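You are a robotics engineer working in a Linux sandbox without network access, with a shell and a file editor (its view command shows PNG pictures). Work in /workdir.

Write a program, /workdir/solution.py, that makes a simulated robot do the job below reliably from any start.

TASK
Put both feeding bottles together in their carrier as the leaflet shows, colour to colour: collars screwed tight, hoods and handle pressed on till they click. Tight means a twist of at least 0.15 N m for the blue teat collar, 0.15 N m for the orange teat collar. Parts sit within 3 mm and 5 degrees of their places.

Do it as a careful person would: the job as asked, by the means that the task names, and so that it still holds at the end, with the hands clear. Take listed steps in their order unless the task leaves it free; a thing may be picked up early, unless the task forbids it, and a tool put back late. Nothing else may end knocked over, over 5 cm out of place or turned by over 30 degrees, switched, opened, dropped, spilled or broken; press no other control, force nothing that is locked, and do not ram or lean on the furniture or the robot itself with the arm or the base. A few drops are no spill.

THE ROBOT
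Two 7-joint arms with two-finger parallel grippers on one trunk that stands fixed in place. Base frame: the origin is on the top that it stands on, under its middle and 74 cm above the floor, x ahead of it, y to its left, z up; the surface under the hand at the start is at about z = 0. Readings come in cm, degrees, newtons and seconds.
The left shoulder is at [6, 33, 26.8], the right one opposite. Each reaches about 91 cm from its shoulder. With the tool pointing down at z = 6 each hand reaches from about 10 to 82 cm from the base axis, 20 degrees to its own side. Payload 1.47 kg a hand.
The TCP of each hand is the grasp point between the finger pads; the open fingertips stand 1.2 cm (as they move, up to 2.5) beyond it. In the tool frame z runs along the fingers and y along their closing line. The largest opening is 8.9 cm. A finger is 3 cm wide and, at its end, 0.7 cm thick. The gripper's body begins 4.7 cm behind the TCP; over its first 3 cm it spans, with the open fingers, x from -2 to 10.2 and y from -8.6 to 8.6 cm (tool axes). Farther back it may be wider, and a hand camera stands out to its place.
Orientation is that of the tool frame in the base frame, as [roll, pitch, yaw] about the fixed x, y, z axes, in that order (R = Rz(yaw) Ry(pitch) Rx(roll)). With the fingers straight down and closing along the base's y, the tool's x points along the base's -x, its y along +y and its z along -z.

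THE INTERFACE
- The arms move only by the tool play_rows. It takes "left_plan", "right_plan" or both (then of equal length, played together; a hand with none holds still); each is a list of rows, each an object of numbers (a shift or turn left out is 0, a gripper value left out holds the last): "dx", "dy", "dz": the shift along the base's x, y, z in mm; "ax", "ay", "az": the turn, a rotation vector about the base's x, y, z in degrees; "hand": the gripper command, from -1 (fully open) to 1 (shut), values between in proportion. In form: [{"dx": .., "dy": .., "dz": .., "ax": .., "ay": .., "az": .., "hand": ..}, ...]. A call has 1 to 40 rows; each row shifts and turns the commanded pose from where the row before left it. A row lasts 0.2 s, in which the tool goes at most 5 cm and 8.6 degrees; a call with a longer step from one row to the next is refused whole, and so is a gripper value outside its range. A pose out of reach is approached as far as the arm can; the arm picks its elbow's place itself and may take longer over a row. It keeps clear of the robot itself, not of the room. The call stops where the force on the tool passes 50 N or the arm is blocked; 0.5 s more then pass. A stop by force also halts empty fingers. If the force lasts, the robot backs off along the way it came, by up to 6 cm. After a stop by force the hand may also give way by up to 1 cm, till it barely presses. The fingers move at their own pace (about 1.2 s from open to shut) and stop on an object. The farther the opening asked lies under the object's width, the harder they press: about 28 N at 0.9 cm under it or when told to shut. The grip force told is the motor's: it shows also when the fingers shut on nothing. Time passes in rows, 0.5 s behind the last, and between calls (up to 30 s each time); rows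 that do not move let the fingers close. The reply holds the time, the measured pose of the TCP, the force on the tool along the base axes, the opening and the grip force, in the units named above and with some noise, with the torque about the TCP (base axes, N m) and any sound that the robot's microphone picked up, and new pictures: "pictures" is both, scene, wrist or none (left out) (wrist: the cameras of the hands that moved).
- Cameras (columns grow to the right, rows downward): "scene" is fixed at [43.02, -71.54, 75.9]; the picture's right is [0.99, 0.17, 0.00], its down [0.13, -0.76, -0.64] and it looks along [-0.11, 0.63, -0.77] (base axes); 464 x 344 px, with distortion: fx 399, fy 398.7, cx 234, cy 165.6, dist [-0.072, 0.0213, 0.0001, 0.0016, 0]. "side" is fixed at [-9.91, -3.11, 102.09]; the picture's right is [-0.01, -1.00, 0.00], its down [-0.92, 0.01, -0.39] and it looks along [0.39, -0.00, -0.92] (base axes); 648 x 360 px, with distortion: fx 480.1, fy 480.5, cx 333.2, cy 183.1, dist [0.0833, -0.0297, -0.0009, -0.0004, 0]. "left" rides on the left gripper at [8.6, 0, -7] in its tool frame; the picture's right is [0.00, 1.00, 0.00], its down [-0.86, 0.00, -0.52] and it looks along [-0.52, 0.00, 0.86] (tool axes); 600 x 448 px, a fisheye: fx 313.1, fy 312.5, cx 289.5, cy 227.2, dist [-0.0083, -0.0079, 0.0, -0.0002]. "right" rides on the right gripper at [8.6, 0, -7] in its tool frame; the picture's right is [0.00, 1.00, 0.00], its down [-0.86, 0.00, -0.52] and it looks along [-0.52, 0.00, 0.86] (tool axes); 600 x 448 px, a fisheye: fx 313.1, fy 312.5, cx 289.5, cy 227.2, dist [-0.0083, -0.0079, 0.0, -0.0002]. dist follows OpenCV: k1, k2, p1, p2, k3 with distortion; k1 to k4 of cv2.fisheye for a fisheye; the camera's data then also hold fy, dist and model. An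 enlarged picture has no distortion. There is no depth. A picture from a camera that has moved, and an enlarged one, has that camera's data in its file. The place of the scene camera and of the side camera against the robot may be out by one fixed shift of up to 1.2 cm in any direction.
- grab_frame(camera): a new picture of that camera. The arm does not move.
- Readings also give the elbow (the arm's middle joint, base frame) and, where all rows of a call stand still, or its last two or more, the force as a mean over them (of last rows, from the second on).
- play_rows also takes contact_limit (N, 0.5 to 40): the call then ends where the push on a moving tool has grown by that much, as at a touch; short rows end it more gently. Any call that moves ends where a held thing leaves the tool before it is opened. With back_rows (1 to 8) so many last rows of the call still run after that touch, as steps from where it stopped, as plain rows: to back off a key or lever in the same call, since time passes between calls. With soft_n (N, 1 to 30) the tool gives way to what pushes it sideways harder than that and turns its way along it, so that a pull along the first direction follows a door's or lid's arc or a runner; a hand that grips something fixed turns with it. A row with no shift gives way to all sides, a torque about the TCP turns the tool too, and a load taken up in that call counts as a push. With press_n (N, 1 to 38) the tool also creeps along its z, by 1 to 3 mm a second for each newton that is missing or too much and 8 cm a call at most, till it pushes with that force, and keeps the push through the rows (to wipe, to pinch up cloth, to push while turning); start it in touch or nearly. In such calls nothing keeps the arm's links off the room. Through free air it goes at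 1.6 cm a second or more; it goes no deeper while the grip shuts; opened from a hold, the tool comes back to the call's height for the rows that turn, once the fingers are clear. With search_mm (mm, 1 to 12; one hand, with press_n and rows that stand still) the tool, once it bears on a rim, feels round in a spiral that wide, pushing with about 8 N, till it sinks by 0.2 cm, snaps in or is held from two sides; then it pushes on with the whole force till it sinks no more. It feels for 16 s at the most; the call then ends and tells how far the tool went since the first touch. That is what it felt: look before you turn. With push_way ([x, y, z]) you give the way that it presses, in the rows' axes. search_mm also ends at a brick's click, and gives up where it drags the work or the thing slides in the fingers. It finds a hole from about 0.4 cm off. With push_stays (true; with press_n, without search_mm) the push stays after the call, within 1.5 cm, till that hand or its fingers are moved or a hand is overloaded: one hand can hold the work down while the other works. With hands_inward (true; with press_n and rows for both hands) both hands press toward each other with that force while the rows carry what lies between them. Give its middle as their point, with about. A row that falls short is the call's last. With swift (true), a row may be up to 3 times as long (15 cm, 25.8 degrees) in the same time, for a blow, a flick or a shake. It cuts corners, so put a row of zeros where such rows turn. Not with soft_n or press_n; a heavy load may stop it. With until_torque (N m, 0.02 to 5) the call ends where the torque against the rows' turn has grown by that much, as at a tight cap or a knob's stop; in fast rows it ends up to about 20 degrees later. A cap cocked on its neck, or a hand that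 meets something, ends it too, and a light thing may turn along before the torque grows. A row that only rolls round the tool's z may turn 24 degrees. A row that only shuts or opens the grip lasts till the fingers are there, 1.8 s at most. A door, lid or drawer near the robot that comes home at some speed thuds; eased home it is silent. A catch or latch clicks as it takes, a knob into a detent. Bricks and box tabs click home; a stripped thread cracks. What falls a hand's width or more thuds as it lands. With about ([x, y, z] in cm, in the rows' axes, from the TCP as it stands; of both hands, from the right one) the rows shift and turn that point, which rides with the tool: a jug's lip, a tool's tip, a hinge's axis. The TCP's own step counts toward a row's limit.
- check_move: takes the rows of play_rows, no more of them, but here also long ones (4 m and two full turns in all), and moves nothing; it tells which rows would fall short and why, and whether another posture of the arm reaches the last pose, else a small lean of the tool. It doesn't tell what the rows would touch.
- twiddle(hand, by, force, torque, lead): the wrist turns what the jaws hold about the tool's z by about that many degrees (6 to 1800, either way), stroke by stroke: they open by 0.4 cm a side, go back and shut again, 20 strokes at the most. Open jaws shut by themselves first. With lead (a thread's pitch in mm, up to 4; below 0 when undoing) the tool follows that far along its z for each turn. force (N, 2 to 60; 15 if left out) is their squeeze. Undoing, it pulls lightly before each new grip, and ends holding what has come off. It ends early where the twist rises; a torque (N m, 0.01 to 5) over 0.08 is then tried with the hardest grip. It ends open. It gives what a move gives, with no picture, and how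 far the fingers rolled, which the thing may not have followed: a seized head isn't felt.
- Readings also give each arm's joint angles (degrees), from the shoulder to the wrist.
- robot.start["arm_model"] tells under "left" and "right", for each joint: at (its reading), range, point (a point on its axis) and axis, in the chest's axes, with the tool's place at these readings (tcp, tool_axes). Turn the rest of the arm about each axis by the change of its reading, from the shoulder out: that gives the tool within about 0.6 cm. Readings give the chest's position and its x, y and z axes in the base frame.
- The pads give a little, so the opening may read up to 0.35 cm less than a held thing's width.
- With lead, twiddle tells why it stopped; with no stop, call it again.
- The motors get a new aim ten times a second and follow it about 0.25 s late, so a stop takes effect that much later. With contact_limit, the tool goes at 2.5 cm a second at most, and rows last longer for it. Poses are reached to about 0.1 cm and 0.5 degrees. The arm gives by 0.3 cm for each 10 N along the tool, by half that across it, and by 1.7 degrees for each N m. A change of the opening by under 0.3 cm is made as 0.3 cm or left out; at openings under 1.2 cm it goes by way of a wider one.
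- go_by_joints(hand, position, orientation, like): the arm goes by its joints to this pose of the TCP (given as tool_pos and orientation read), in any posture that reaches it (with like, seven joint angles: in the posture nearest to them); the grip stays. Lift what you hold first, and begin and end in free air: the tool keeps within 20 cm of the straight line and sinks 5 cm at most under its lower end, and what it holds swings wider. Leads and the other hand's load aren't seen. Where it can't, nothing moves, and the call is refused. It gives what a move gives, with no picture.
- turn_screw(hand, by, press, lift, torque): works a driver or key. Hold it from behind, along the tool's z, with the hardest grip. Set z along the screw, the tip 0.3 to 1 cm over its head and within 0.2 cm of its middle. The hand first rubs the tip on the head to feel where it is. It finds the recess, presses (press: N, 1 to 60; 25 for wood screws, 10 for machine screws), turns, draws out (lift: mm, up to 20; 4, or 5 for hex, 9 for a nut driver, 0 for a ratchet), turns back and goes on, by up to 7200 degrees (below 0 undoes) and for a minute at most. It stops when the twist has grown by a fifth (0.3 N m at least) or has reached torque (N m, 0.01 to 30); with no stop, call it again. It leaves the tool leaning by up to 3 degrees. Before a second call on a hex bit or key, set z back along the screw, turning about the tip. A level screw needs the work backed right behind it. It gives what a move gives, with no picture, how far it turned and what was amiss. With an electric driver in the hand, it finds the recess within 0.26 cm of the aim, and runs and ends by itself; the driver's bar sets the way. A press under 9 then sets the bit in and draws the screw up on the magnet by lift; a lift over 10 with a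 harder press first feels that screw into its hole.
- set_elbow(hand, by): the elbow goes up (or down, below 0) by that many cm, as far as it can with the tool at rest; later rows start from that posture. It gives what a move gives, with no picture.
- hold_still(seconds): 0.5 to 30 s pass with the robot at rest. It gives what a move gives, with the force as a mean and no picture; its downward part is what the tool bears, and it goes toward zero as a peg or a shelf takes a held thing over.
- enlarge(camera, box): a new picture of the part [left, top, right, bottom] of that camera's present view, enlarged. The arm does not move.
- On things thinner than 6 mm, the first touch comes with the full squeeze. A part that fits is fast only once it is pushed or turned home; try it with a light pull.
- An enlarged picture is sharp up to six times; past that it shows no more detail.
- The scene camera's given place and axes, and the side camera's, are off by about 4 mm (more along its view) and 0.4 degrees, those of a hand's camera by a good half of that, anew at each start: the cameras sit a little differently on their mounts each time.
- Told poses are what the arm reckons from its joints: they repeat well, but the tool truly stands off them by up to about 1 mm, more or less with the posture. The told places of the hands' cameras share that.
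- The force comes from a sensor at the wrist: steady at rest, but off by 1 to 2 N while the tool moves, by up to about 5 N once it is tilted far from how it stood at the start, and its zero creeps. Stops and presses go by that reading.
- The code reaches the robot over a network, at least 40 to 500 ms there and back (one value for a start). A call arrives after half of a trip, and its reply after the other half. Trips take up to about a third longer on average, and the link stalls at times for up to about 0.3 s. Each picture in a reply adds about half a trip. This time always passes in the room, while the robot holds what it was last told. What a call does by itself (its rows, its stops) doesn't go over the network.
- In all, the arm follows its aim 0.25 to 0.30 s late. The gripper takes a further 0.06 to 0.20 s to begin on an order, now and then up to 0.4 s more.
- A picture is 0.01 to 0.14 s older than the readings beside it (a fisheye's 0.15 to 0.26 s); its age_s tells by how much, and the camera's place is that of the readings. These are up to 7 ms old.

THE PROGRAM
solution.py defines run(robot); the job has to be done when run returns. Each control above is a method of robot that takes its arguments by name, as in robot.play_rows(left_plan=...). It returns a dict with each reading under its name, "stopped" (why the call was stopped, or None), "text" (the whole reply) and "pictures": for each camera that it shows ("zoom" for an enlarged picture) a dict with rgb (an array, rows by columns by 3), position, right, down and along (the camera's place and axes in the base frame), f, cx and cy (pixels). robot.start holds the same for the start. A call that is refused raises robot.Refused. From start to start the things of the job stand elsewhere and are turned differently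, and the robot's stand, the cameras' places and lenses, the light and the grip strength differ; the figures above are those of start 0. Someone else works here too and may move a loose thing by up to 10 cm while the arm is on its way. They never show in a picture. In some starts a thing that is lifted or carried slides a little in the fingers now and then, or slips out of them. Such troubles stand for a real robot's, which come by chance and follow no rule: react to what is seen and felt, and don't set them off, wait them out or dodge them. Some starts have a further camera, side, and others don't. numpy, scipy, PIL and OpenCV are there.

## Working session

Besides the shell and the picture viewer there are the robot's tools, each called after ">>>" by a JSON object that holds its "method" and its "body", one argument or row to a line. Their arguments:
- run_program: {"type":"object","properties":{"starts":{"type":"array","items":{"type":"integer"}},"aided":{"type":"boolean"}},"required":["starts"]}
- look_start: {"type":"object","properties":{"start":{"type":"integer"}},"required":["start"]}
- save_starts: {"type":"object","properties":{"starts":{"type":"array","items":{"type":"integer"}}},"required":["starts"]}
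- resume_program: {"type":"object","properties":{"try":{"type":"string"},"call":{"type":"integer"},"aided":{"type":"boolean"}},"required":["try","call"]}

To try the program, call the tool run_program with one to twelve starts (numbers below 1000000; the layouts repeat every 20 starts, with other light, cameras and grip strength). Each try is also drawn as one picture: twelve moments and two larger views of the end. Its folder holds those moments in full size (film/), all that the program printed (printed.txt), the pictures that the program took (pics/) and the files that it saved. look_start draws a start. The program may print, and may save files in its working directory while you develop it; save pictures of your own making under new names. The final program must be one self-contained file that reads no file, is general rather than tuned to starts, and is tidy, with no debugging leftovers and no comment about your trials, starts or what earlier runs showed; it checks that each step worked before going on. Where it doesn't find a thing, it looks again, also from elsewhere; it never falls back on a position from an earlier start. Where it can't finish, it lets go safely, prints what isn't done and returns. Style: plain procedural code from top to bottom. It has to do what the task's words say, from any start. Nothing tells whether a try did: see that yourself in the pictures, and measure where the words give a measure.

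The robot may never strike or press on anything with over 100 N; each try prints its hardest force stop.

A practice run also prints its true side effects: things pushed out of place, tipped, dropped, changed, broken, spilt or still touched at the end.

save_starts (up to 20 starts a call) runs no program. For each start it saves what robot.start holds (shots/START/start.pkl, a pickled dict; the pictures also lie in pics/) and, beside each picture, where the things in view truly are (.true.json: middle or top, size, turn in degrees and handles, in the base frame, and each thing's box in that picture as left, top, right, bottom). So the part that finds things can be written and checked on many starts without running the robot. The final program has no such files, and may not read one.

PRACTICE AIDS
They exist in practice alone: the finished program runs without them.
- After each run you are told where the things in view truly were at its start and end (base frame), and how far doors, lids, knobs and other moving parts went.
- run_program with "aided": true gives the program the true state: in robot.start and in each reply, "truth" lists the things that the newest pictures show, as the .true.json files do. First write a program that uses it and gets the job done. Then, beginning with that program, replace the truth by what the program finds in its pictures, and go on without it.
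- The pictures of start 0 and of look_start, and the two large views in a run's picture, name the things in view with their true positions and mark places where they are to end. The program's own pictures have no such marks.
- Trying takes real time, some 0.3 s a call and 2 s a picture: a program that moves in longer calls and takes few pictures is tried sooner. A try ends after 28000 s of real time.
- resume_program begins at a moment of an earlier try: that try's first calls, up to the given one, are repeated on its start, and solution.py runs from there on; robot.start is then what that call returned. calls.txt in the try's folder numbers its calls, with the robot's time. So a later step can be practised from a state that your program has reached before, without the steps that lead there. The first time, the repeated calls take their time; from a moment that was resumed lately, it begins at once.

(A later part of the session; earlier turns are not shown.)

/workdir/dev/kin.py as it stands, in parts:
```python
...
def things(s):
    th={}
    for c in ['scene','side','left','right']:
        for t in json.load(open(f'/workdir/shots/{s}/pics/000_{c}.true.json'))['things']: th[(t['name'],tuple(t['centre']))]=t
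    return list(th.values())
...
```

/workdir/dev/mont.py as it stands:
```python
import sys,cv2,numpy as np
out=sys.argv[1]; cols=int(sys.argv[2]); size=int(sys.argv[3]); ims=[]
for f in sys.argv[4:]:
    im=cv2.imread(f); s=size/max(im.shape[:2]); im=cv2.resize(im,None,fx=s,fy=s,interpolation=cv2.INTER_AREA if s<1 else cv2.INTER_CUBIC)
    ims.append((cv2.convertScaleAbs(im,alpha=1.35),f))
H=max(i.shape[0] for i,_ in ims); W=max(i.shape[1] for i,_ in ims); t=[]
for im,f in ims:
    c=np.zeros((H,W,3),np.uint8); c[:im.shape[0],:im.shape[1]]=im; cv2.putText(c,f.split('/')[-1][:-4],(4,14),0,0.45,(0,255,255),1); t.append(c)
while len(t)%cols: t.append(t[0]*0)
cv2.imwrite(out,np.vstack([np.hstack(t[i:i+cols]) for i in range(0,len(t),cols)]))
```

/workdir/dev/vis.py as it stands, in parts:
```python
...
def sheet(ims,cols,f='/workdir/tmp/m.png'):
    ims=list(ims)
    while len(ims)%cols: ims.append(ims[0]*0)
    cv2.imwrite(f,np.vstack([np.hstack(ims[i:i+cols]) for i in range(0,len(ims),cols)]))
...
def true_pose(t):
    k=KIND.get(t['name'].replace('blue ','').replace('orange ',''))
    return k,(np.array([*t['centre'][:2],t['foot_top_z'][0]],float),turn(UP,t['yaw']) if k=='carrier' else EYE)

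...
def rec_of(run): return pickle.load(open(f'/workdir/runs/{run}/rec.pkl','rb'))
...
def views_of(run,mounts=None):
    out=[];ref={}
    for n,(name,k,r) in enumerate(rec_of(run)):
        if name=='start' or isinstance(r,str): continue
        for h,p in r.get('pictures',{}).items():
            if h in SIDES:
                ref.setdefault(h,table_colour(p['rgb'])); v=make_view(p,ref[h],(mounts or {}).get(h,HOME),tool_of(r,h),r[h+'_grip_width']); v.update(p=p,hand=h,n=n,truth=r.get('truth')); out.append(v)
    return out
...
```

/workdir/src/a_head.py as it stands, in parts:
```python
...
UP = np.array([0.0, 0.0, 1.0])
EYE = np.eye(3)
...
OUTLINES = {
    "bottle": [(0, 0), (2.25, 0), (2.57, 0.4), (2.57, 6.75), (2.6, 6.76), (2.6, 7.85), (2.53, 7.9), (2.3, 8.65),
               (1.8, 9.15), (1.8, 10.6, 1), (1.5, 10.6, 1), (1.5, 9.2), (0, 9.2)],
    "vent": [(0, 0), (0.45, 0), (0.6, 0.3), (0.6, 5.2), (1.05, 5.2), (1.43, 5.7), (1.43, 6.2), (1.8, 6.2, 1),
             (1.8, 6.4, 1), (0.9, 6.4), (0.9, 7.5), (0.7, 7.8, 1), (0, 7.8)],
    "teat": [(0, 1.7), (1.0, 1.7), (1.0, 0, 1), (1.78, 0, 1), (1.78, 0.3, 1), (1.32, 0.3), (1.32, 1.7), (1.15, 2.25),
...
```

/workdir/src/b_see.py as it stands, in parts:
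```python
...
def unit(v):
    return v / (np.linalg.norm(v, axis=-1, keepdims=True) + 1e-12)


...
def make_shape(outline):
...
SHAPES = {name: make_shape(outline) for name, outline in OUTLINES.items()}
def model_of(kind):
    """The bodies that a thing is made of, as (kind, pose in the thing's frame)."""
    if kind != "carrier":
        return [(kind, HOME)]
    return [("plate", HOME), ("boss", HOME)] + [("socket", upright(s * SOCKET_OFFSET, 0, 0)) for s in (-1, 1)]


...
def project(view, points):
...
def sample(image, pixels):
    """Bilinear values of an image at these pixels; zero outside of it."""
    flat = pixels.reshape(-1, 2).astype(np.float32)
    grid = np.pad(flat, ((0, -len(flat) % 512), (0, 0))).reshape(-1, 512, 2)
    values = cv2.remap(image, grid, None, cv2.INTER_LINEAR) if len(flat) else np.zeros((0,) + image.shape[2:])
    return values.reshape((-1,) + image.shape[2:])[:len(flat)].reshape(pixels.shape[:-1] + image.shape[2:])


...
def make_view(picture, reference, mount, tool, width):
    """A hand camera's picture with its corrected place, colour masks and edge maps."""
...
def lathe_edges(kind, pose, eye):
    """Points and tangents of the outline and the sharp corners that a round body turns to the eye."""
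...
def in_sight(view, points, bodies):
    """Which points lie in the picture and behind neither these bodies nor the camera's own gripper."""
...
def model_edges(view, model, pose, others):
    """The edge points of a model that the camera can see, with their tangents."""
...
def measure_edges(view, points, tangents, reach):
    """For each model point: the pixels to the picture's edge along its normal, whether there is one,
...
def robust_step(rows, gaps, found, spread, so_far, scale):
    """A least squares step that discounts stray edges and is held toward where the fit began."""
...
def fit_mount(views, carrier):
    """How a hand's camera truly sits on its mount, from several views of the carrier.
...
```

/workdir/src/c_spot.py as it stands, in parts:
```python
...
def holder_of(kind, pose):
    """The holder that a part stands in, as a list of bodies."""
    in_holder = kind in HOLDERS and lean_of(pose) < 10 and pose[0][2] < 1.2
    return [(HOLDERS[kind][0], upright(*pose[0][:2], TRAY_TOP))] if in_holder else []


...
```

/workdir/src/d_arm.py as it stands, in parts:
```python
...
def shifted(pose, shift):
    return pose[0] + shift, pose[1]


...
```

View /workdir/tmp/m.png

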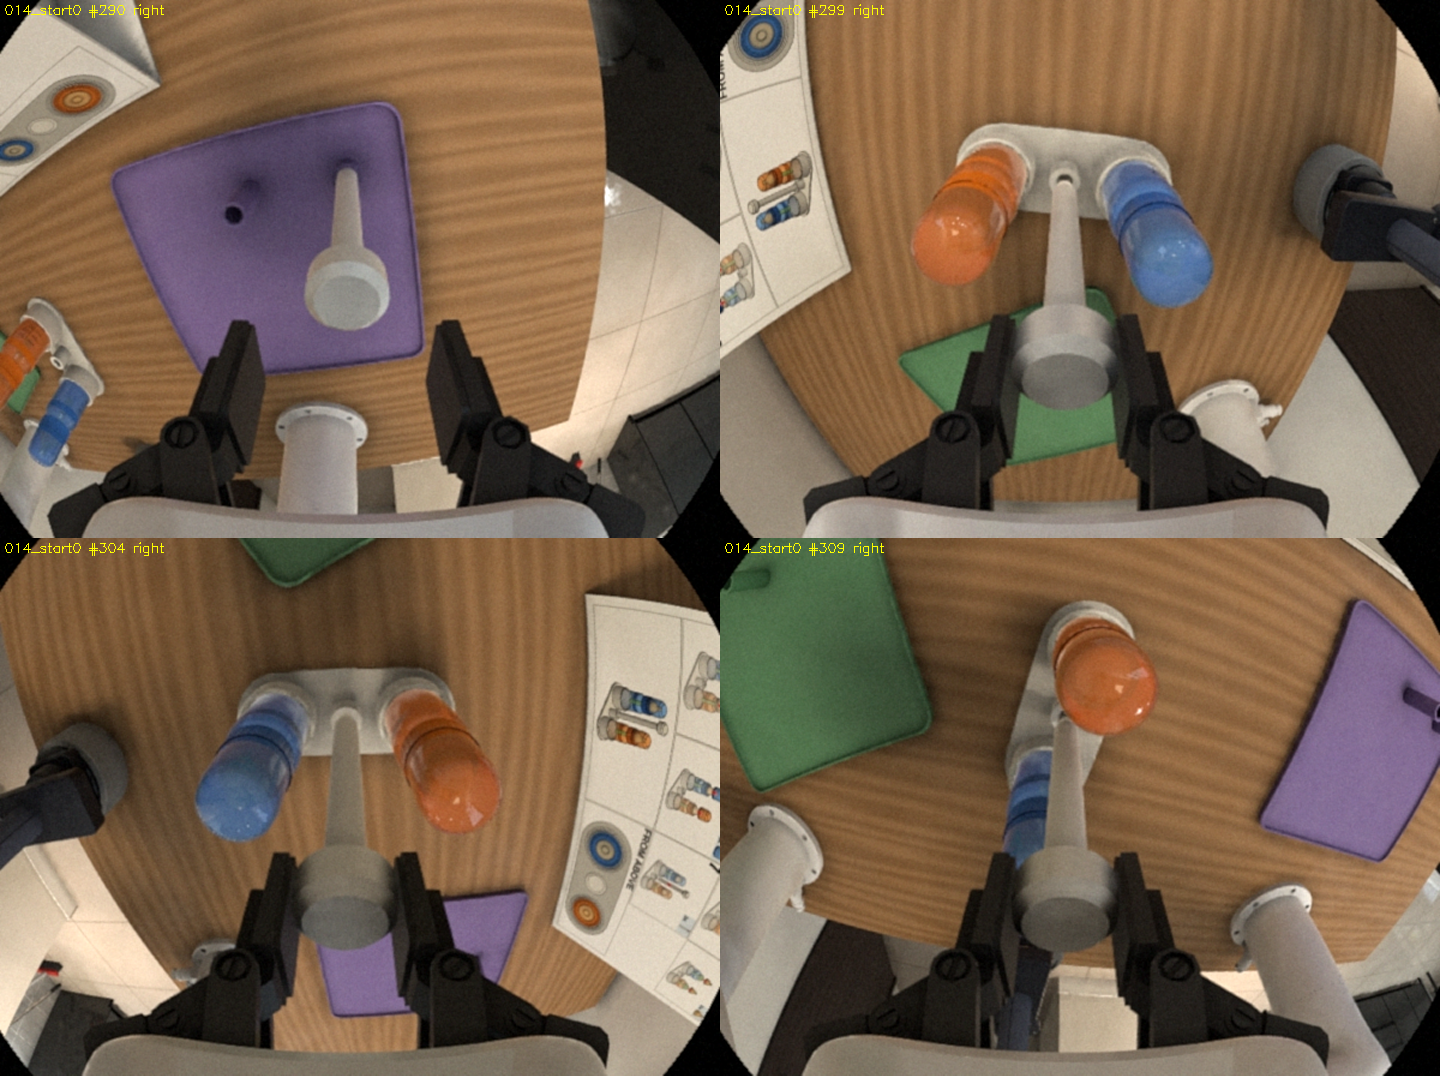

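```bash
cd /workdir && cat dev/shapefit.py; ls runs; for r in runs/00[2-7]*; do ls $r/*.png 2>/dev/null | xargs -n1 basename | tr '\n' ' '; echo; done
```

```text
import sys; sys.path.insert(0,'/workdir/dev')
from vis import *
def remount(v,m):
    p=v['p']; ax=np.array([p['right'],p['down'],p['along']],float).T
    v['eye']=p['position']+ax@m[0]; v['axes']=ax@m[1]
def classes(kind,pose,pts):
    """per point: key, radial dir"""
    keys=[];rad=[]
    B=bodies_of(kind,pose)
    for x in pts:
        best=None
        for k,p in B:
            l=p[1].T@(x-p[0]); r=np.hypot(l[0],l[1]); c=SHAPES[k]['corners']; d=np.hypot(c[:,0]-r,c[:,1]-l[2])
            u=p[1]@np.array([l[0]/r,l[1]/r,0])
            if d.min()<1e-3: best=((k,tuple(c[d.argmin()])),u); break
            for a,b in zip(c[:-1],c[1:]):
                t=np.clip(np.dot([r-a[0],l[2]-a[1]],b-a)/np.dot(b-a,b-a),0,1)
                if np.linalg.norm(a+t*(b-a)-[r,l[2]])<1e-3: best=((k,'seg',tuple(a),tuple(b)),u)
        if best is None:
            l=pose[1].T@(x-pose[0]); s=np.clip(l[0],-SOCKET_OFFSET,SOCKET_OFFSET); best=(('plate',round(l[2],2),'end' if abs(l[0])>SOCKET_OFFSET else 'side'),pose[1]@unit(np.array([l[0]-s,l[1],0])))
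        keys.append(best[0]); rad.append(best[1])
    return keys,np.array(rad)
if __name__=='__main__':
    G=[]
    for s in (3,12,17,7):
        for h in ('left','right'):
            fs=sorted(glob.glob(f'/workdir/runs/008_start{s}/cal*{h}.pkl'))
            if s==7 and h=='left': continue
            V=[view_of(f) for f in fs]; k,pose=true_pose([t for t in V[0]['p']['truth'] if t['name']=='bottle carrier'][0])
            if s==7: pose=slide_onto_edges(V[0],k,pose,shift_grid(9,0.25))[0]
            G.append(dict(V=V,pose=pose,true=pose,mount=NOMOUNT,name=f'{s}{h}'))
    for it in range(4):
        R=[];keys_all={}
        for gi,g in enumerate(G):
            for v in g['V']:
                remount(v,g['mount'])
                p=g['pose']
                if it<2:
                    p=slide_onto_edges(v,'carrier',p,shift_grid(0.8,0.08))[0]
                    p,sup=fit_pose(v,'carrier',p,[.5,.5,.5,1,1,2])
                pts,tan=model_edges(v,'carrier',p,[]); gaps,found,gains=measure_edges(v,pts,tan,2.5)
                common=g['pose'][0]+(pts-p[0])@p[1]@g['pose'][1].T
                gaps=gaps+np.sum(gains*(pts-common),1)
                keys,rad=classes('carrier',p,pts)
                for k in keys: keys_all.setdefault(k,len(keys_all))
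                sock=np.array([k[0]=='socket' or k[-1]=='end' for k in keys])*np.sign((pts-p[0])@p[1][:,0])*(gains@p[1][:,0])
                R.append((gi,np.c_[-motion_rows(pts,gains,v['eye'],v['axes']),motion_rows(pts,gains,g['pose'][0],EYE)[:,[0,1,5]]],gaps,found,keys,np.sum(gains*rad,1),gains[:,2],sock))
        n=9*len(G); N=n+2*len(keys_all)+1; A=[];
        for gi,r,gaps,found,keys,gr,gz,sock in R:
            a=np.zeros((len(r),N)); a[:,9*gi:9*gi+9]=r; idx=np.array([keys_all[k] for k in keys]); a[np.arange(len(r)),n+2*idx]=gr; a[np.arange(len(r)),n+2*idx+1]=gz; a[:,-1]=sock; A.append(a)
        A=np.vstack(A); b=np.concatenate([r[2] for r in R]); f=np.concatenate([r[3] for r in R])
        spread=np.r_[np.tile([.3,.3,.3,.005,.005,.005,1,1,.1],len(G)),np.tile([.03,.03],len(keys_all)),0.02]
        for k,i in keys_all.items():
            if k[1]=='seg' or k[:2]==('socket',(3.1,3.4)) or k[:2]==('plate',0): spread[n+2*i+1]=1e-4
        x=robust_step(A,b,f,spread,np.zeros(N),0.7)
        for gi,g in enumerate(G):
            s=x[9*gi:9*gi+9]; g['mount']=compose(g['mount'],(s[:3],Rotation.from_rotvec(s[3:6]).as_matrix())); g['pose']=moved(g['pose'],np.r_[s[6:8],0,0,0,s[8]],g['pose'][0],EYE)
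        res=b-A@x; print(it,np.mean(f&(abs(res)<1)),np.median(abs(res[f])))
    allk=sum([r[4] for r in R],[])
    for k,i in keys_all.items():
        m=np.array([q==k for q in allk]); print(k,m.sum(),'found %.2f in %.2f'%(f[m].mean(),np.mean(f[m]&(abs(res[m])<1))),'dr %.3f dz %.3f'%tuple(x[n+2*i:n+2*i+2]))
    print('offset',x[-1])
    for g in G: print(g['name'],g['mount'][0],Rotation.from_matrix(g['mount'][1]).as_rotvec(degrees=True),g['pose'][0]-g['true'][0])
    pickle.dump({g['name']:g['mount'] for g in G},open('/workdir/tmp/mounts.pkl','wb'))
    ims=[]
    for g in G[:3]:
        v=g['V'][1]; remount(v,g['mount']); ims.append(draw(v,[('carrier',g['pose'],[])],640))
    sheet(ims,3)
002_start1
003_start0
004_start0
005_start0
006_start0
007_start0
008_start12
008_start17
008_start3
008_start7
009_start0
009_start7
011_start0
012_start0
013_start0
013_start1
013_start12
013_start13
013_start15
013_start19
013_start2
013_start4
013_start5
013_start9
014_start0
014_start1

a_right.png a_scene.png film.png z0.png z1.png z2.png z3.png zc.png zs.png 
film.png side_bottle.png side_bottle_full.png side_collar.png side_collar_full.png side_handle.png side_handle_full.png side_hood.png side_hood_full.png side_teat.png side_teat_full.png side_vent.png side_vent_full.png top_bottle.png top_bottle_full.png top_carrier.png top_carrier_full.png top_collar.png top_collar_full.png top_handle.png top_handle_full.png top_hood.png top_hood_full.png top_teat.png top_teat_full.png top_vent.png top_vent_full.png 
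film.png 
film.png 
film.png basename: missing operand
Try 'basename --help' for more information.
```

```bash
cd /workdir && python3 dev/mont.py tmp/m.png 3 600 runs/003_start0/side_{bottle,collar,handle,hood,teat,vent}.png; python3 -c "
import pickle,numpy as np
for k in 'bottle collar handle hood teat vent'.split():
    p=pickle.load(open(f'runs/003_start0/side_{k}.pkl','rb')); print(k,p['rgb'].shape,{q:np.round(v,2) for q,v in p.items() if q!='rgb' and not isinstance(v,str)})"
```

```text
[ WARN:0@0.007] global loadsave.cpp:275 findDecoder imread_('runs/003_start0/side_bottle.png'): can't open/read file: check file path/integrity
Traceback (most recent call last):
  File "/workdir/dev/mont.py", line 4, in <module>
    im=cv2.imread(f); s=size/max(im.shape[:2]); im=cv2.resize(im,None,fx=s,fy=s,interpolation=cv2.INTER_AREA if s<1 else cv2.INTER_CUBIC)
                                 ^^^^^^^^
AttributeError: 'NoneType' object has no attribute 'shape'
Traceback (most recent call last):
  File "<string>", line 4, in <module>
    p=pickle.load(open(f'runs/003_start0/side_{k}.pkl','rb')); print(k,p['rgb'].shape,{q:np.round(v,2) for q,v in p.items() if q!='rgb' and not isinstance(v,str)})
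                  ~~~~^^^^^^^^^^^^^^^^^^^^^^^^^^^^^^^^^^^^^^
FileNotFoundError: [Errno 2] No such file or directory: 'runs/003_start0/side_bottle.pkl'
```

View /workdir/tmp/m.png

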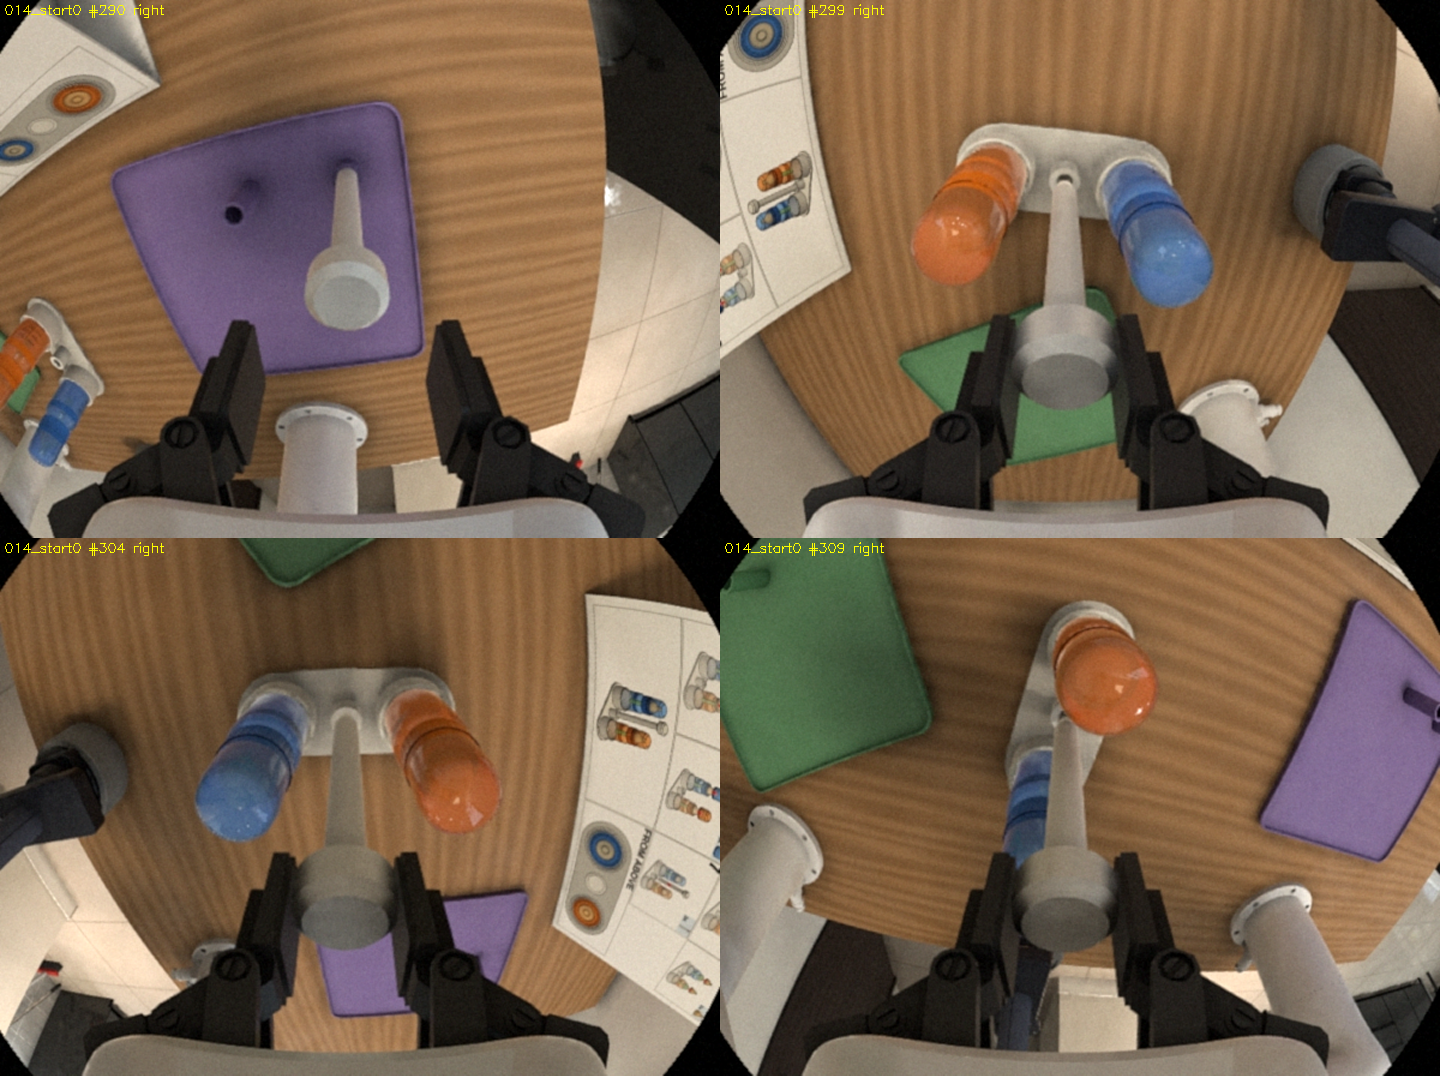

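```bash
cd /workdir && python3 dev/mont.py tmp/m.png 3 560 runs/004_start0/side_{bottle,collar,handle,hood,teat,vent}.png; python3 -c "
import pickle,numpy as np
for k in 'bottle collar handle hood teat vent'.split():
    p=pickle.load(open(f'runs/004_start0/side_{k}.pkl','rb')); print(k,p['rgb'].shape,{q:np.round(v,2) for q,v in p.items() if q in('position','along','f')})"
```

```text
bottle (600, 600, 3) {'position': array([30.09, -5.51, 10.96]), 'along': array([ 0.17, -0.98, -0.06]), 'f': np.float64(1726.2)}
collar (600, 600, 3) {'position': array([30.09, -5.51, 10.96]), 'along': array([ 0.17, -0.98, -0.06]), 'f': np.float64(2238.2)}
handle (600, 600, 3) {'position': array([30.09, -5.51, 10.96]), 'along': array([ 0.17, -0.98, -0.06]), 'f': np.float64(1060.8)}
hood (600, 600, 3) {'position': array([30.09, -5.51, 10.97]), 'along': array([ 0.17, -0.98, -0.06]), 'f': np.float64(1585.6)}
teat (600, 600, 3) {'position': array([30.09, -5.51, 10.96]), 'along': array([ 0.17, -0.98, -0.06]), 'f': np.float64(2205.2)}
vent (600, 600, 3) {'position': array([30.09, -5.51, 10.96]), 'along': array([ 0.17, -0.98, -0.06]), 'f': np.float64(1940.7)}
```

View /workdir/tmp/m.png

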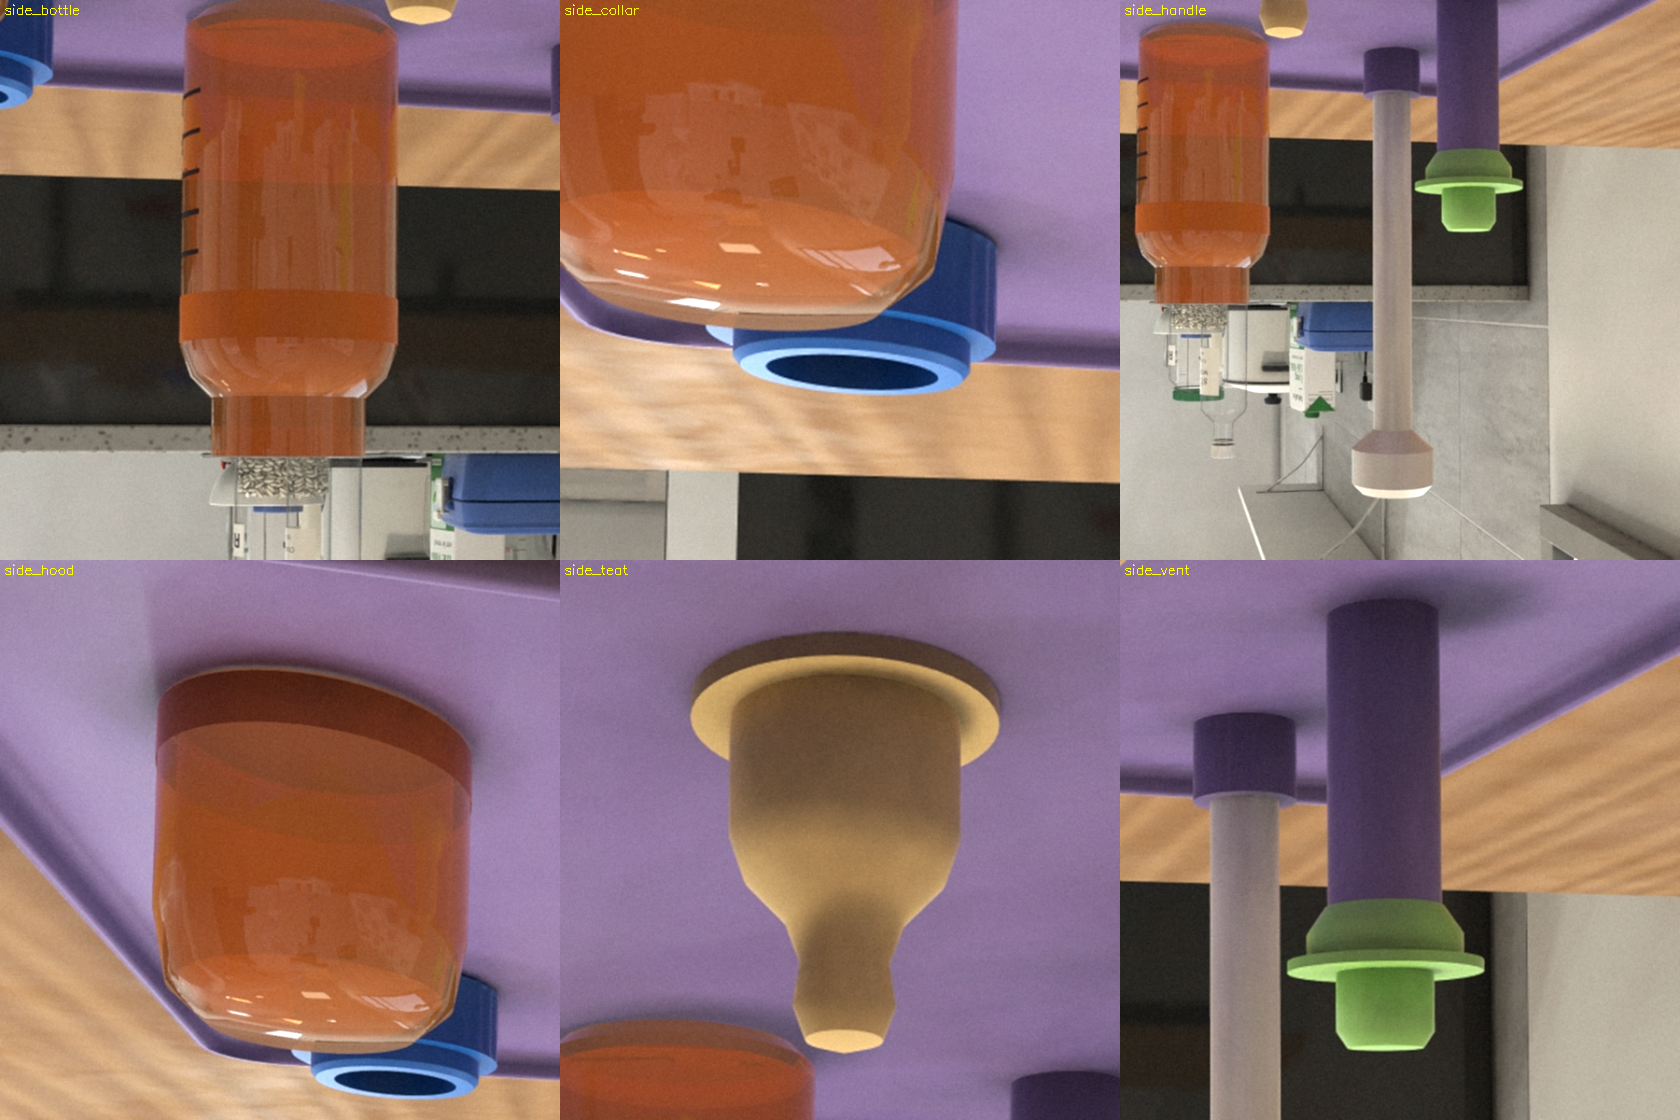

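```bash
cd /workdir && cat > dev/zfit.py <<'E'
import sys; sys.path.insert(0,'/workdir/dev')
from vis import *
import kin,vis
def zview(f,mount):
    p=pickle.load(open(f,'rb')); p=dict(p); p['dist']=[1/3,2/15,17/315,62/2835]; p['fy']=p.get('fy',p['f'])
    v=make_view(p,np.array([150,110,80.]),mount,(np.array([0,0,500.]),EYE),8.88); v['p']=p; return v
def overlay(v,kind,pose,others=(),size=600,crop=None):
    im=cv2.convertScaleAbs(v['p']['rgb'][:,:,::-1],alpha=1.3)
    pts,tan=lathe_edges(kind,pose,v['eye']); ok=in_sight(v,pts,[(kind,pose)]+list(others)); P=project(v,pts[ok])
    if crop is None: lo,hi=P.min(0),P.max(0)
    else:
        l=((pts[ok]-pose[0])@pose[1])[:,2]; Q=P[(l>crop[0])&(l<crop[1])]; lo,hi=Q.min(0),Q.max(0)
    c=(lo+hi)/2; s=size/((hi-lo).max()*1.15); M=np.array([[-s,0,size/2+s*c[0]],[0,-s,size/2+s*c[1]]]) if v['axes'][2,1]>0 else np.array([[s,0,size/2-s*c[0]],[0,s,size/2-s*c[1]]])
    im=cv2.warpAffine(im,M,(size,size),flags=cv2.INTER_CUBIC)
    for q in P@M[:,:2].T+M[:,2]: cv2.circle(im,tuple((q*8).round().astype(int)),9,(0,255,0),-1,cv2.LINE_AA,3)
    return im
def rectify(v,pose,z0,z1,R,size=600):
    d=unit((pose[0]-v['eye'])*(1,1,0)); a=np.cross(d,UP); s=size/max(z1-z0,2*R)
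    X,Z=np.meshgrid((np.arange(size)-size/2)/s,z1-np.arange(size)/s)
    im=sample(cv2.convertScaleAbs(v['p']['rgb'][:,:,::-1],alpha=1.3),project(v,pose[0]+X[...,None]*a+Z[...,None]*UP)).copy()
    for z in np.arange(np.ceil(z0*2)/2,z1,0.5): y=int(round((z1-z)*s)); cv2.line(im,(0,y),(size,y),(255,255,0),1); cv2.putText(im,'%.1f'%z,(2,y-2),0,0.4,(0,255,255),1)
    for x in np.arange(-3,3.1,0.5): u=int(round(size/2+x*s)); cv2.line(im,(u,0),(u,size),(255,255,0),1); cv2.putText(im,'%.1f'%x,(u+2,12),0,0.4,(0,255,255),1)
    return im
T=[t for t in kin.things(0) if t['centre'][1]<-10 and true_pose(t)[0]]
POSE={true_pose(t)[0]:true_pose(t)[1] for t in T}
E
python3 - <<'E'
import sys; sys.path.insert(0,'/workdir/dev')
from zfit import *
R=rec_of('014_start0'); V=views_of('014_start0')
Vr=[v for v in V if v['hand']=='right'][1:5]
k,pose=true_pose([t for t in kin.things(0) if t['name']=='bottle carrier'][0])
m=fit_mount(Vr,pose)[0]; print(m[0],Rotation.from_matrix(m[1]).as_rotvec(degrees=True)); pickle.dump(m,open('tmp/m0r.pkl','wb'))
ims=[]
for k,cr in (('handle',(14,19)),('bottle',(6,11)),('hood',None),('teat',None),('vent',(4.9,8)),('collar',None)):
    v=zview(f'runs/004_start0/side_{k}.pkl',m); ims.append(overlay(v,k,POSE[k],size=560,crop=cr))
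sheet(ims,3)
E
```

```text
[ 0.07 -0.15 -0.38] [-0.13  0.15  0.02]
```

View /workdir/tmp/m.png

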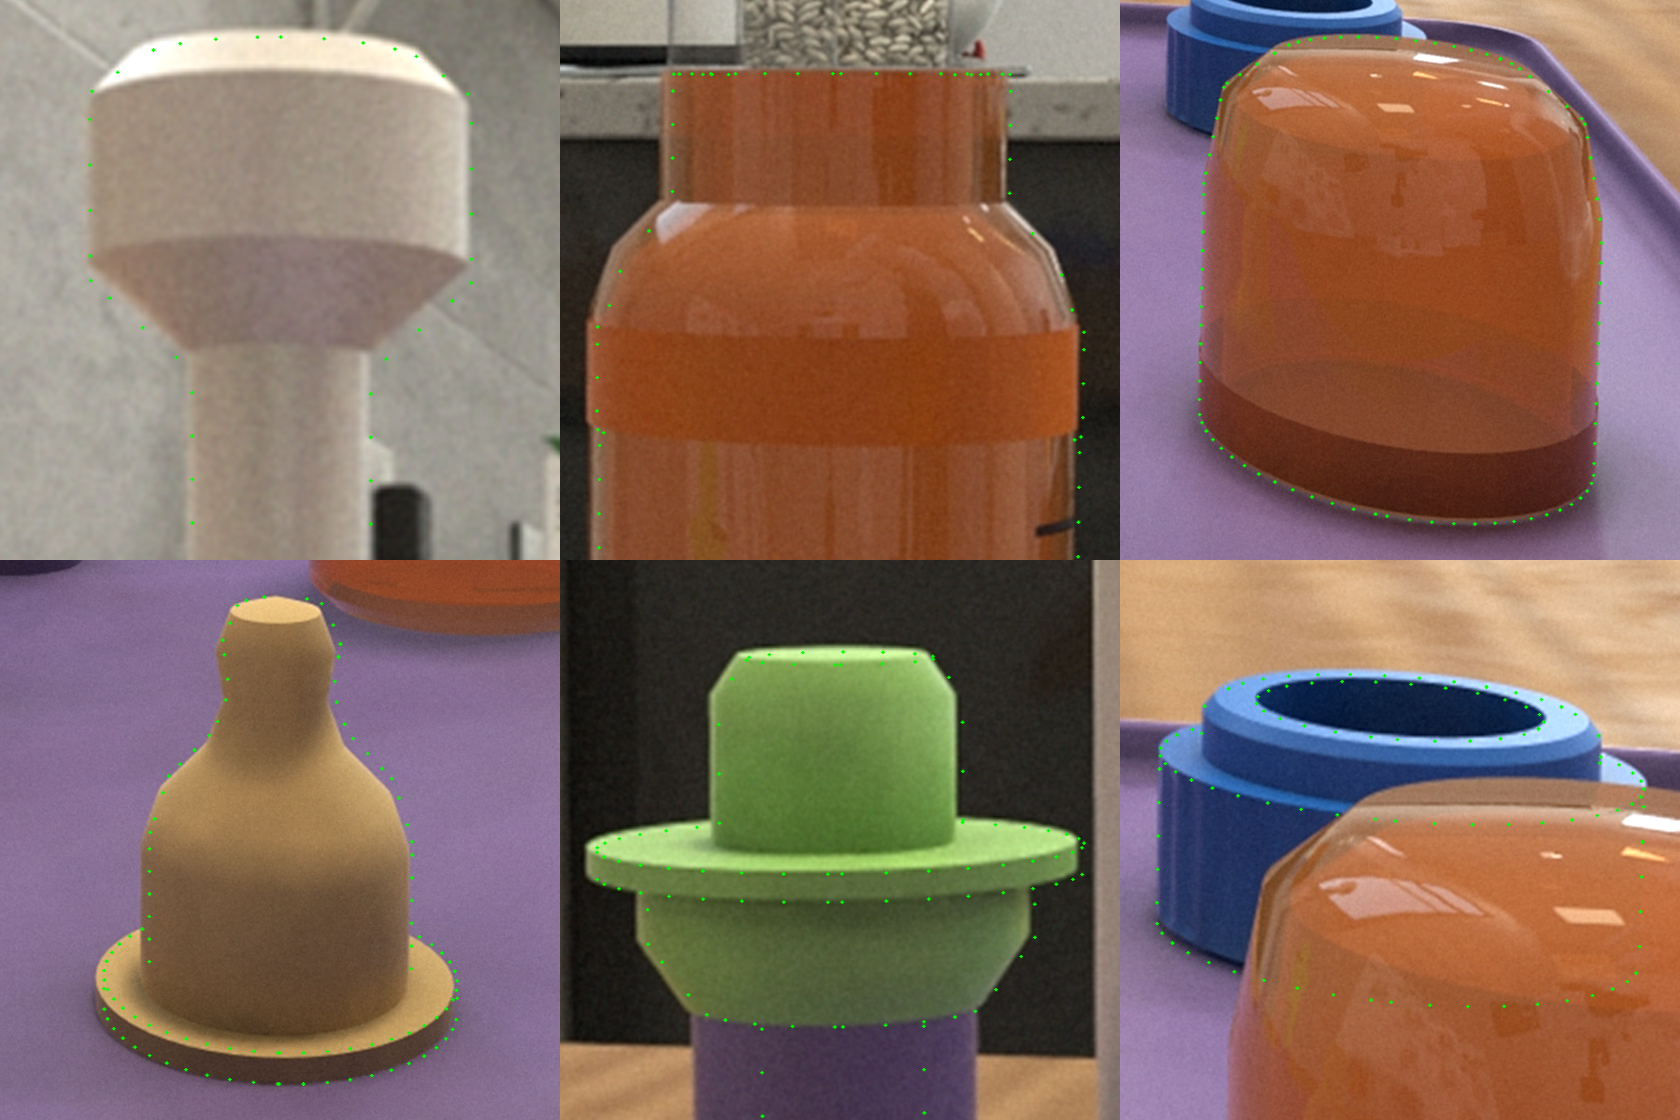

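```bash
cd /workdir && cat >> dev/zfit.py <<'E'
def corner_rows(kind,pose,pts,gains):
    C=SHAPES[kind]['corners']; l=(pts-pose[0])@pose[1]; r=np.hypot(l[:,0],l[:,1]); q=np.c_[r,l[:,2]]
    u=unit(np.c_[l[:,:2],0*r])@pose[1].T; gr=np.sum(gains*u,1); gz=gains@pose[1][:,2]
    a,b=C[:-1],C[1:]; t=np.clip(np.sum((q[:,None]-a)*(b-a),2)/np.sum((b-a)**2,1),0,1); d=np.linalg.norm(a+t[...,None]*(b-a)-q[:,None],axis=2); i=d.argmin(1); t=t[np.arange(len(q)),i]
    A=np.zeros((len(q),len(C),2)); n=np.arange(len(q))
    for j,w in ((i,1-t),(i+1,t)): A[n,j,0]+=w*gr; A[n,j,1]+=w*gz
    return A.reshape(len(q),-1),np.where(t<0.01,i,np.where(t>0.99,i+1,-i-1))
def dense_edges(kind,pose,eye,f=4):
    # finer spacing through a scaled copy
    sh=SHAPES[kind]; SHAPES['_']=dict(sh,corners=sh['corners']*f,height=sh['height']*f)
    import inspect
    return lathe_edges(kind,pose,eye)
E
python3 - <<'E'
import sys; sys.path.insert(0,'/workdir/dev')
from zfit import *
m=pickle.load(open('tmp/m0r.pkl','rb'))
ims=[]
for k,cr in (('handle',(14,19)),('bottle',None),('hood',None),('teat',None),('vent',(4.9,8)),('collar',None)):
    v=zview(f'runs/004_start0/top_{k}.pkl',m); print(k,v['eye'],v['axes'][:,2],v['focal']); ims.append(overlay(v,k,POSE[k],size=560,crop=cr))
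sheet(ims,3)
E
```

```text
handle [ 35.73 -45.62  42.24] [ 0.11  0.   -0.99] [799.4 799.4]
bottle [ 27.87 -44.47  37.22] [ 0.11  0.   -0.99] [1344.3 1344.3]
hood [ 22.23 -28.91  24.94] [ 0.11  0.01 -0.99] [1785.9 1785.9]
teat [ 30.14 -28.48  24.74] [ 0.11  0.   -0.99] [2176.6 2176.6]
vent [ 36.82 -37.24  32.12] [ 0.11  0.   -0.99] [1563.4 1563.4]
collar [ 20.29 -42.76  29.86] [ 0.11  0.   -0.99] [2238.2 2238.2]
```

View /workdir/tmp/m.png

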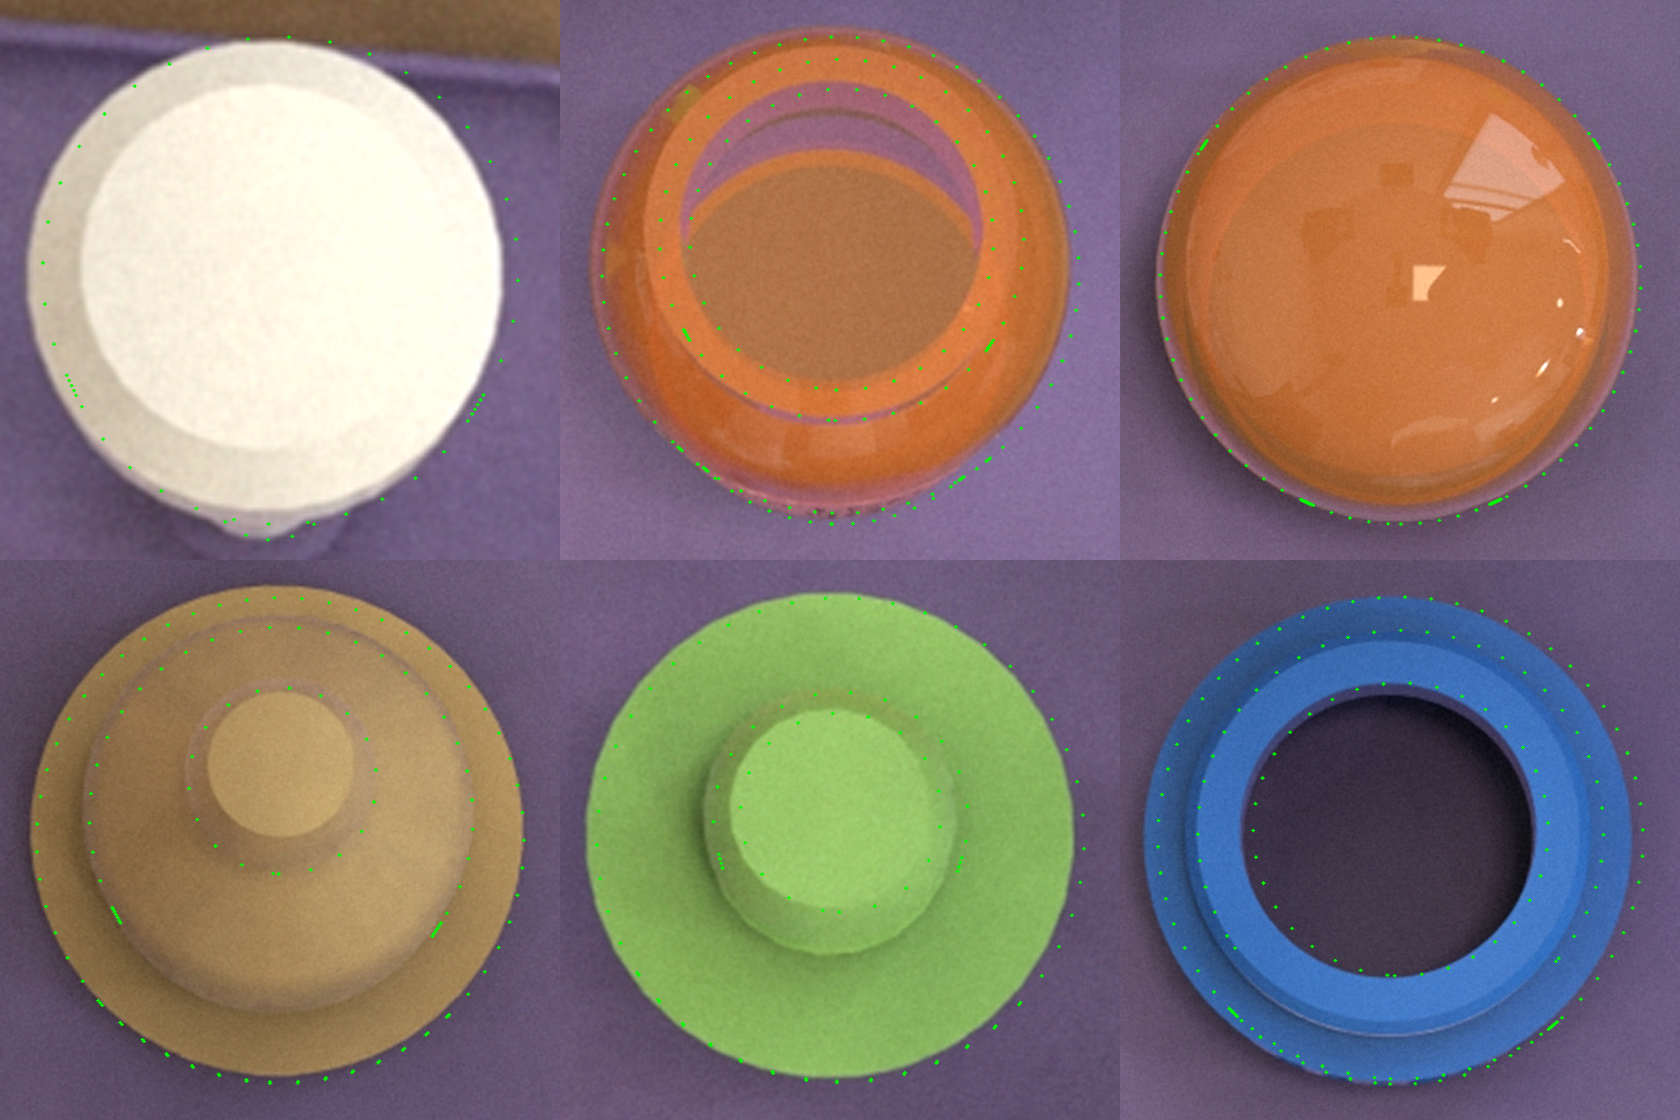

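```bash
cd /workdir && python3 - <<'E'
import sys; sys.path.insert(0,'/workdir/dev')
from zfit import *
import vis
print({t['name']:t['size'] for t in kin.things(0)})
m=pickle.load(open('tmp/m0r.pkl','rb'))
OUTLINES['handle']=[(0, 0), (0.45, 0), (0.6, 0.3), (0.6, 1.6), (0.8, 1.6), (0.8, 15.6), (1.7, 16.4,1), (1.7, 17.8,1),(1.3, 18.2,1), (0, 18.2)]
SHAPES['handle']=make_shape(OUTLINES['handle'])
ims=[]
for k in ('handle','bottle','hood','teat','vent','collar'):
    V=[zview(f'runs/004_start0/{w}_{k}.pkl',m) for w in ('side','top')]
    for v in V: v['tones']=cv2.GaussianBlur(v['tones'],(0,0),1.0)*2
    poses=[POSE[k]]*2; C0=SHAPES[k]['corners'].copy(); tot=np.zeros(6+C0.size)
    for it,reach in enumerate((14,10,6,4,4,3)):
        A=[];B=[];F=[];K=[]
        for j,v in enumerate(V):
            others=holder_of(k,poses[j])+([('hood',POSE['hood'])] if k=='collar' else [])
            pts,tan=model_edges(v,model_of(k),poses[j],others); g,f,gains=measure_edges(v,pts,tan,reach)
            a,key=corner_rows(k,poses[j],pts,gains); s=np.zeros((len(pts),6)); s[:,3*j:3*j+3]=gains
            A.append(np.c_[s,a*(it>1)]);B.append(g);F.append(f);K.append(key)
        A=np.vstack(A);B=np.concatenate(B);F=np.concatenate(F);K=np.concatenate(K)
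        sp=np.full(C0.shape,0.03); sp[C0[:,0]==0,0]=1e-4; sp[(C0[:,1]==0)|(C0[:,1]==C0[:,1].max()),1]=1e-4
        x=robust_step(A,B,F,np.r_[[0.06]*6,sp.ravel()]/2,tot,reach/3); tot+=x
        poses=[shifted(p,x[3*j:3*j+3]) for j,p in enumerate(poses)]
        C=C0+tot[6:].reshape(-1,2); SHAPES[k]=make_shape([tuple(c)+tuple(o[2:]) for c,o in zip(C,OUTLINES[k])])
    print(k,tot[:6],np.mean(F&(abs(B-A@x)<1.5)))
    print('   ',[(tuple(a.tolist()),tuple(np.round(b-a,2).tolist())) for a,b in zip(C0,C) if abs(a-b).max()>0.008])
    ims.append(overlay(V[0],k,poses[0],size=560,crop={'handle':(14,19),'bottle':(6,11),'vent':(4.9,8)}.get(k)))
sheet(ims,3)
E
```

```text
{'bottle carrier': [18.8, 7.6, 3.4], 'blue feeding bottle': [5.2, 5.2, 10.6], 'vent tube': [3.6, 3.6, 7.8], 'teat': [3.6, 3.6, 4.1], 'orange feeding bottle': [5.2, 5.2, 10.6], 'blue teat collar': [4.8, 4.8, 2.4], 'blue bottle hood': [4.6, 4.6, 4.7], 'orange teat collar': [4.8, 4.8, 2.4], 'orange bottle hood': [4.6, 4.6, 4.7], 'carrier handle': [3.4, 3.4, 18.2], 'bottle leaflet': [42.0, 19.3, 26.5], 'green drying tray': [27.0, 27.0, 5.9], 'purple drying tray': [27.0, 27.0, 5.9]}
handle [ 0.02  0.02  0.05 -0.01  0.11 -0.  ] 0.9054054054054054
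    [((0.8, 15.6), (0.02, 0.0)), ((1.7, 16.4), (-0.01, -0.0))]
bottle [0.07 0.05 0.03 0.09 0.11 0.02] 0.9260700389105059
    [((2.25, 0.0), (0.02, -0.0)), ((2.57, 0.4), (0.01, -0.01)), ((2.57, 6.75), (0.01, 0.0)), ((2.6, 7.85), (0.03, 0.02)), ((1.8, 9.15), (0.01, -0.0)), ((1.8, 10.6), (0.04, 0.0))]
hood [-0.   -0.01  0.05  0.03  0.03 -0.01] 0.9646464646464646
    [((1.4, 4.62), (0.01, -0.01))]
teat [ 0.06  0.01 -0.02  0.07  0.02 -0.01] 0.8944954128440367
    [((1.78, 0.0), (-0.01, 0.0)), ((1.78, 0.3), (0.02, -0.01)), ((1.32, 0.3), (0.03, 0.0)), ((1.32, 1.7), (0.03, -0.0)), ((1.15, 2.25), (-0.03, -0.03)), ((0.68, 2.75), (-0.02, -0.02)), ((0.59, 3.7), (0.0, -0.01))]
vent [ 0.05  0.04  0.03  0.03  0.08 -0.01] 0.9725274725274725
    [((1.05, 5.2), (0.02, -0.02)), ((1.43, 5.7), (0.01, -0.01)), ((1.8, 6.2), (-0.0, -0.01))]
collar [-0.01  0.    0.04 -0.01  0.12 -0.  ] 0.9327354260089686
    [((2.37, 0.0), (-0.01, -0.0)), ((2.37, 1.8), (0.02, -0.01)), ((1.78, 2.4), (0.03, 0.0))]
```

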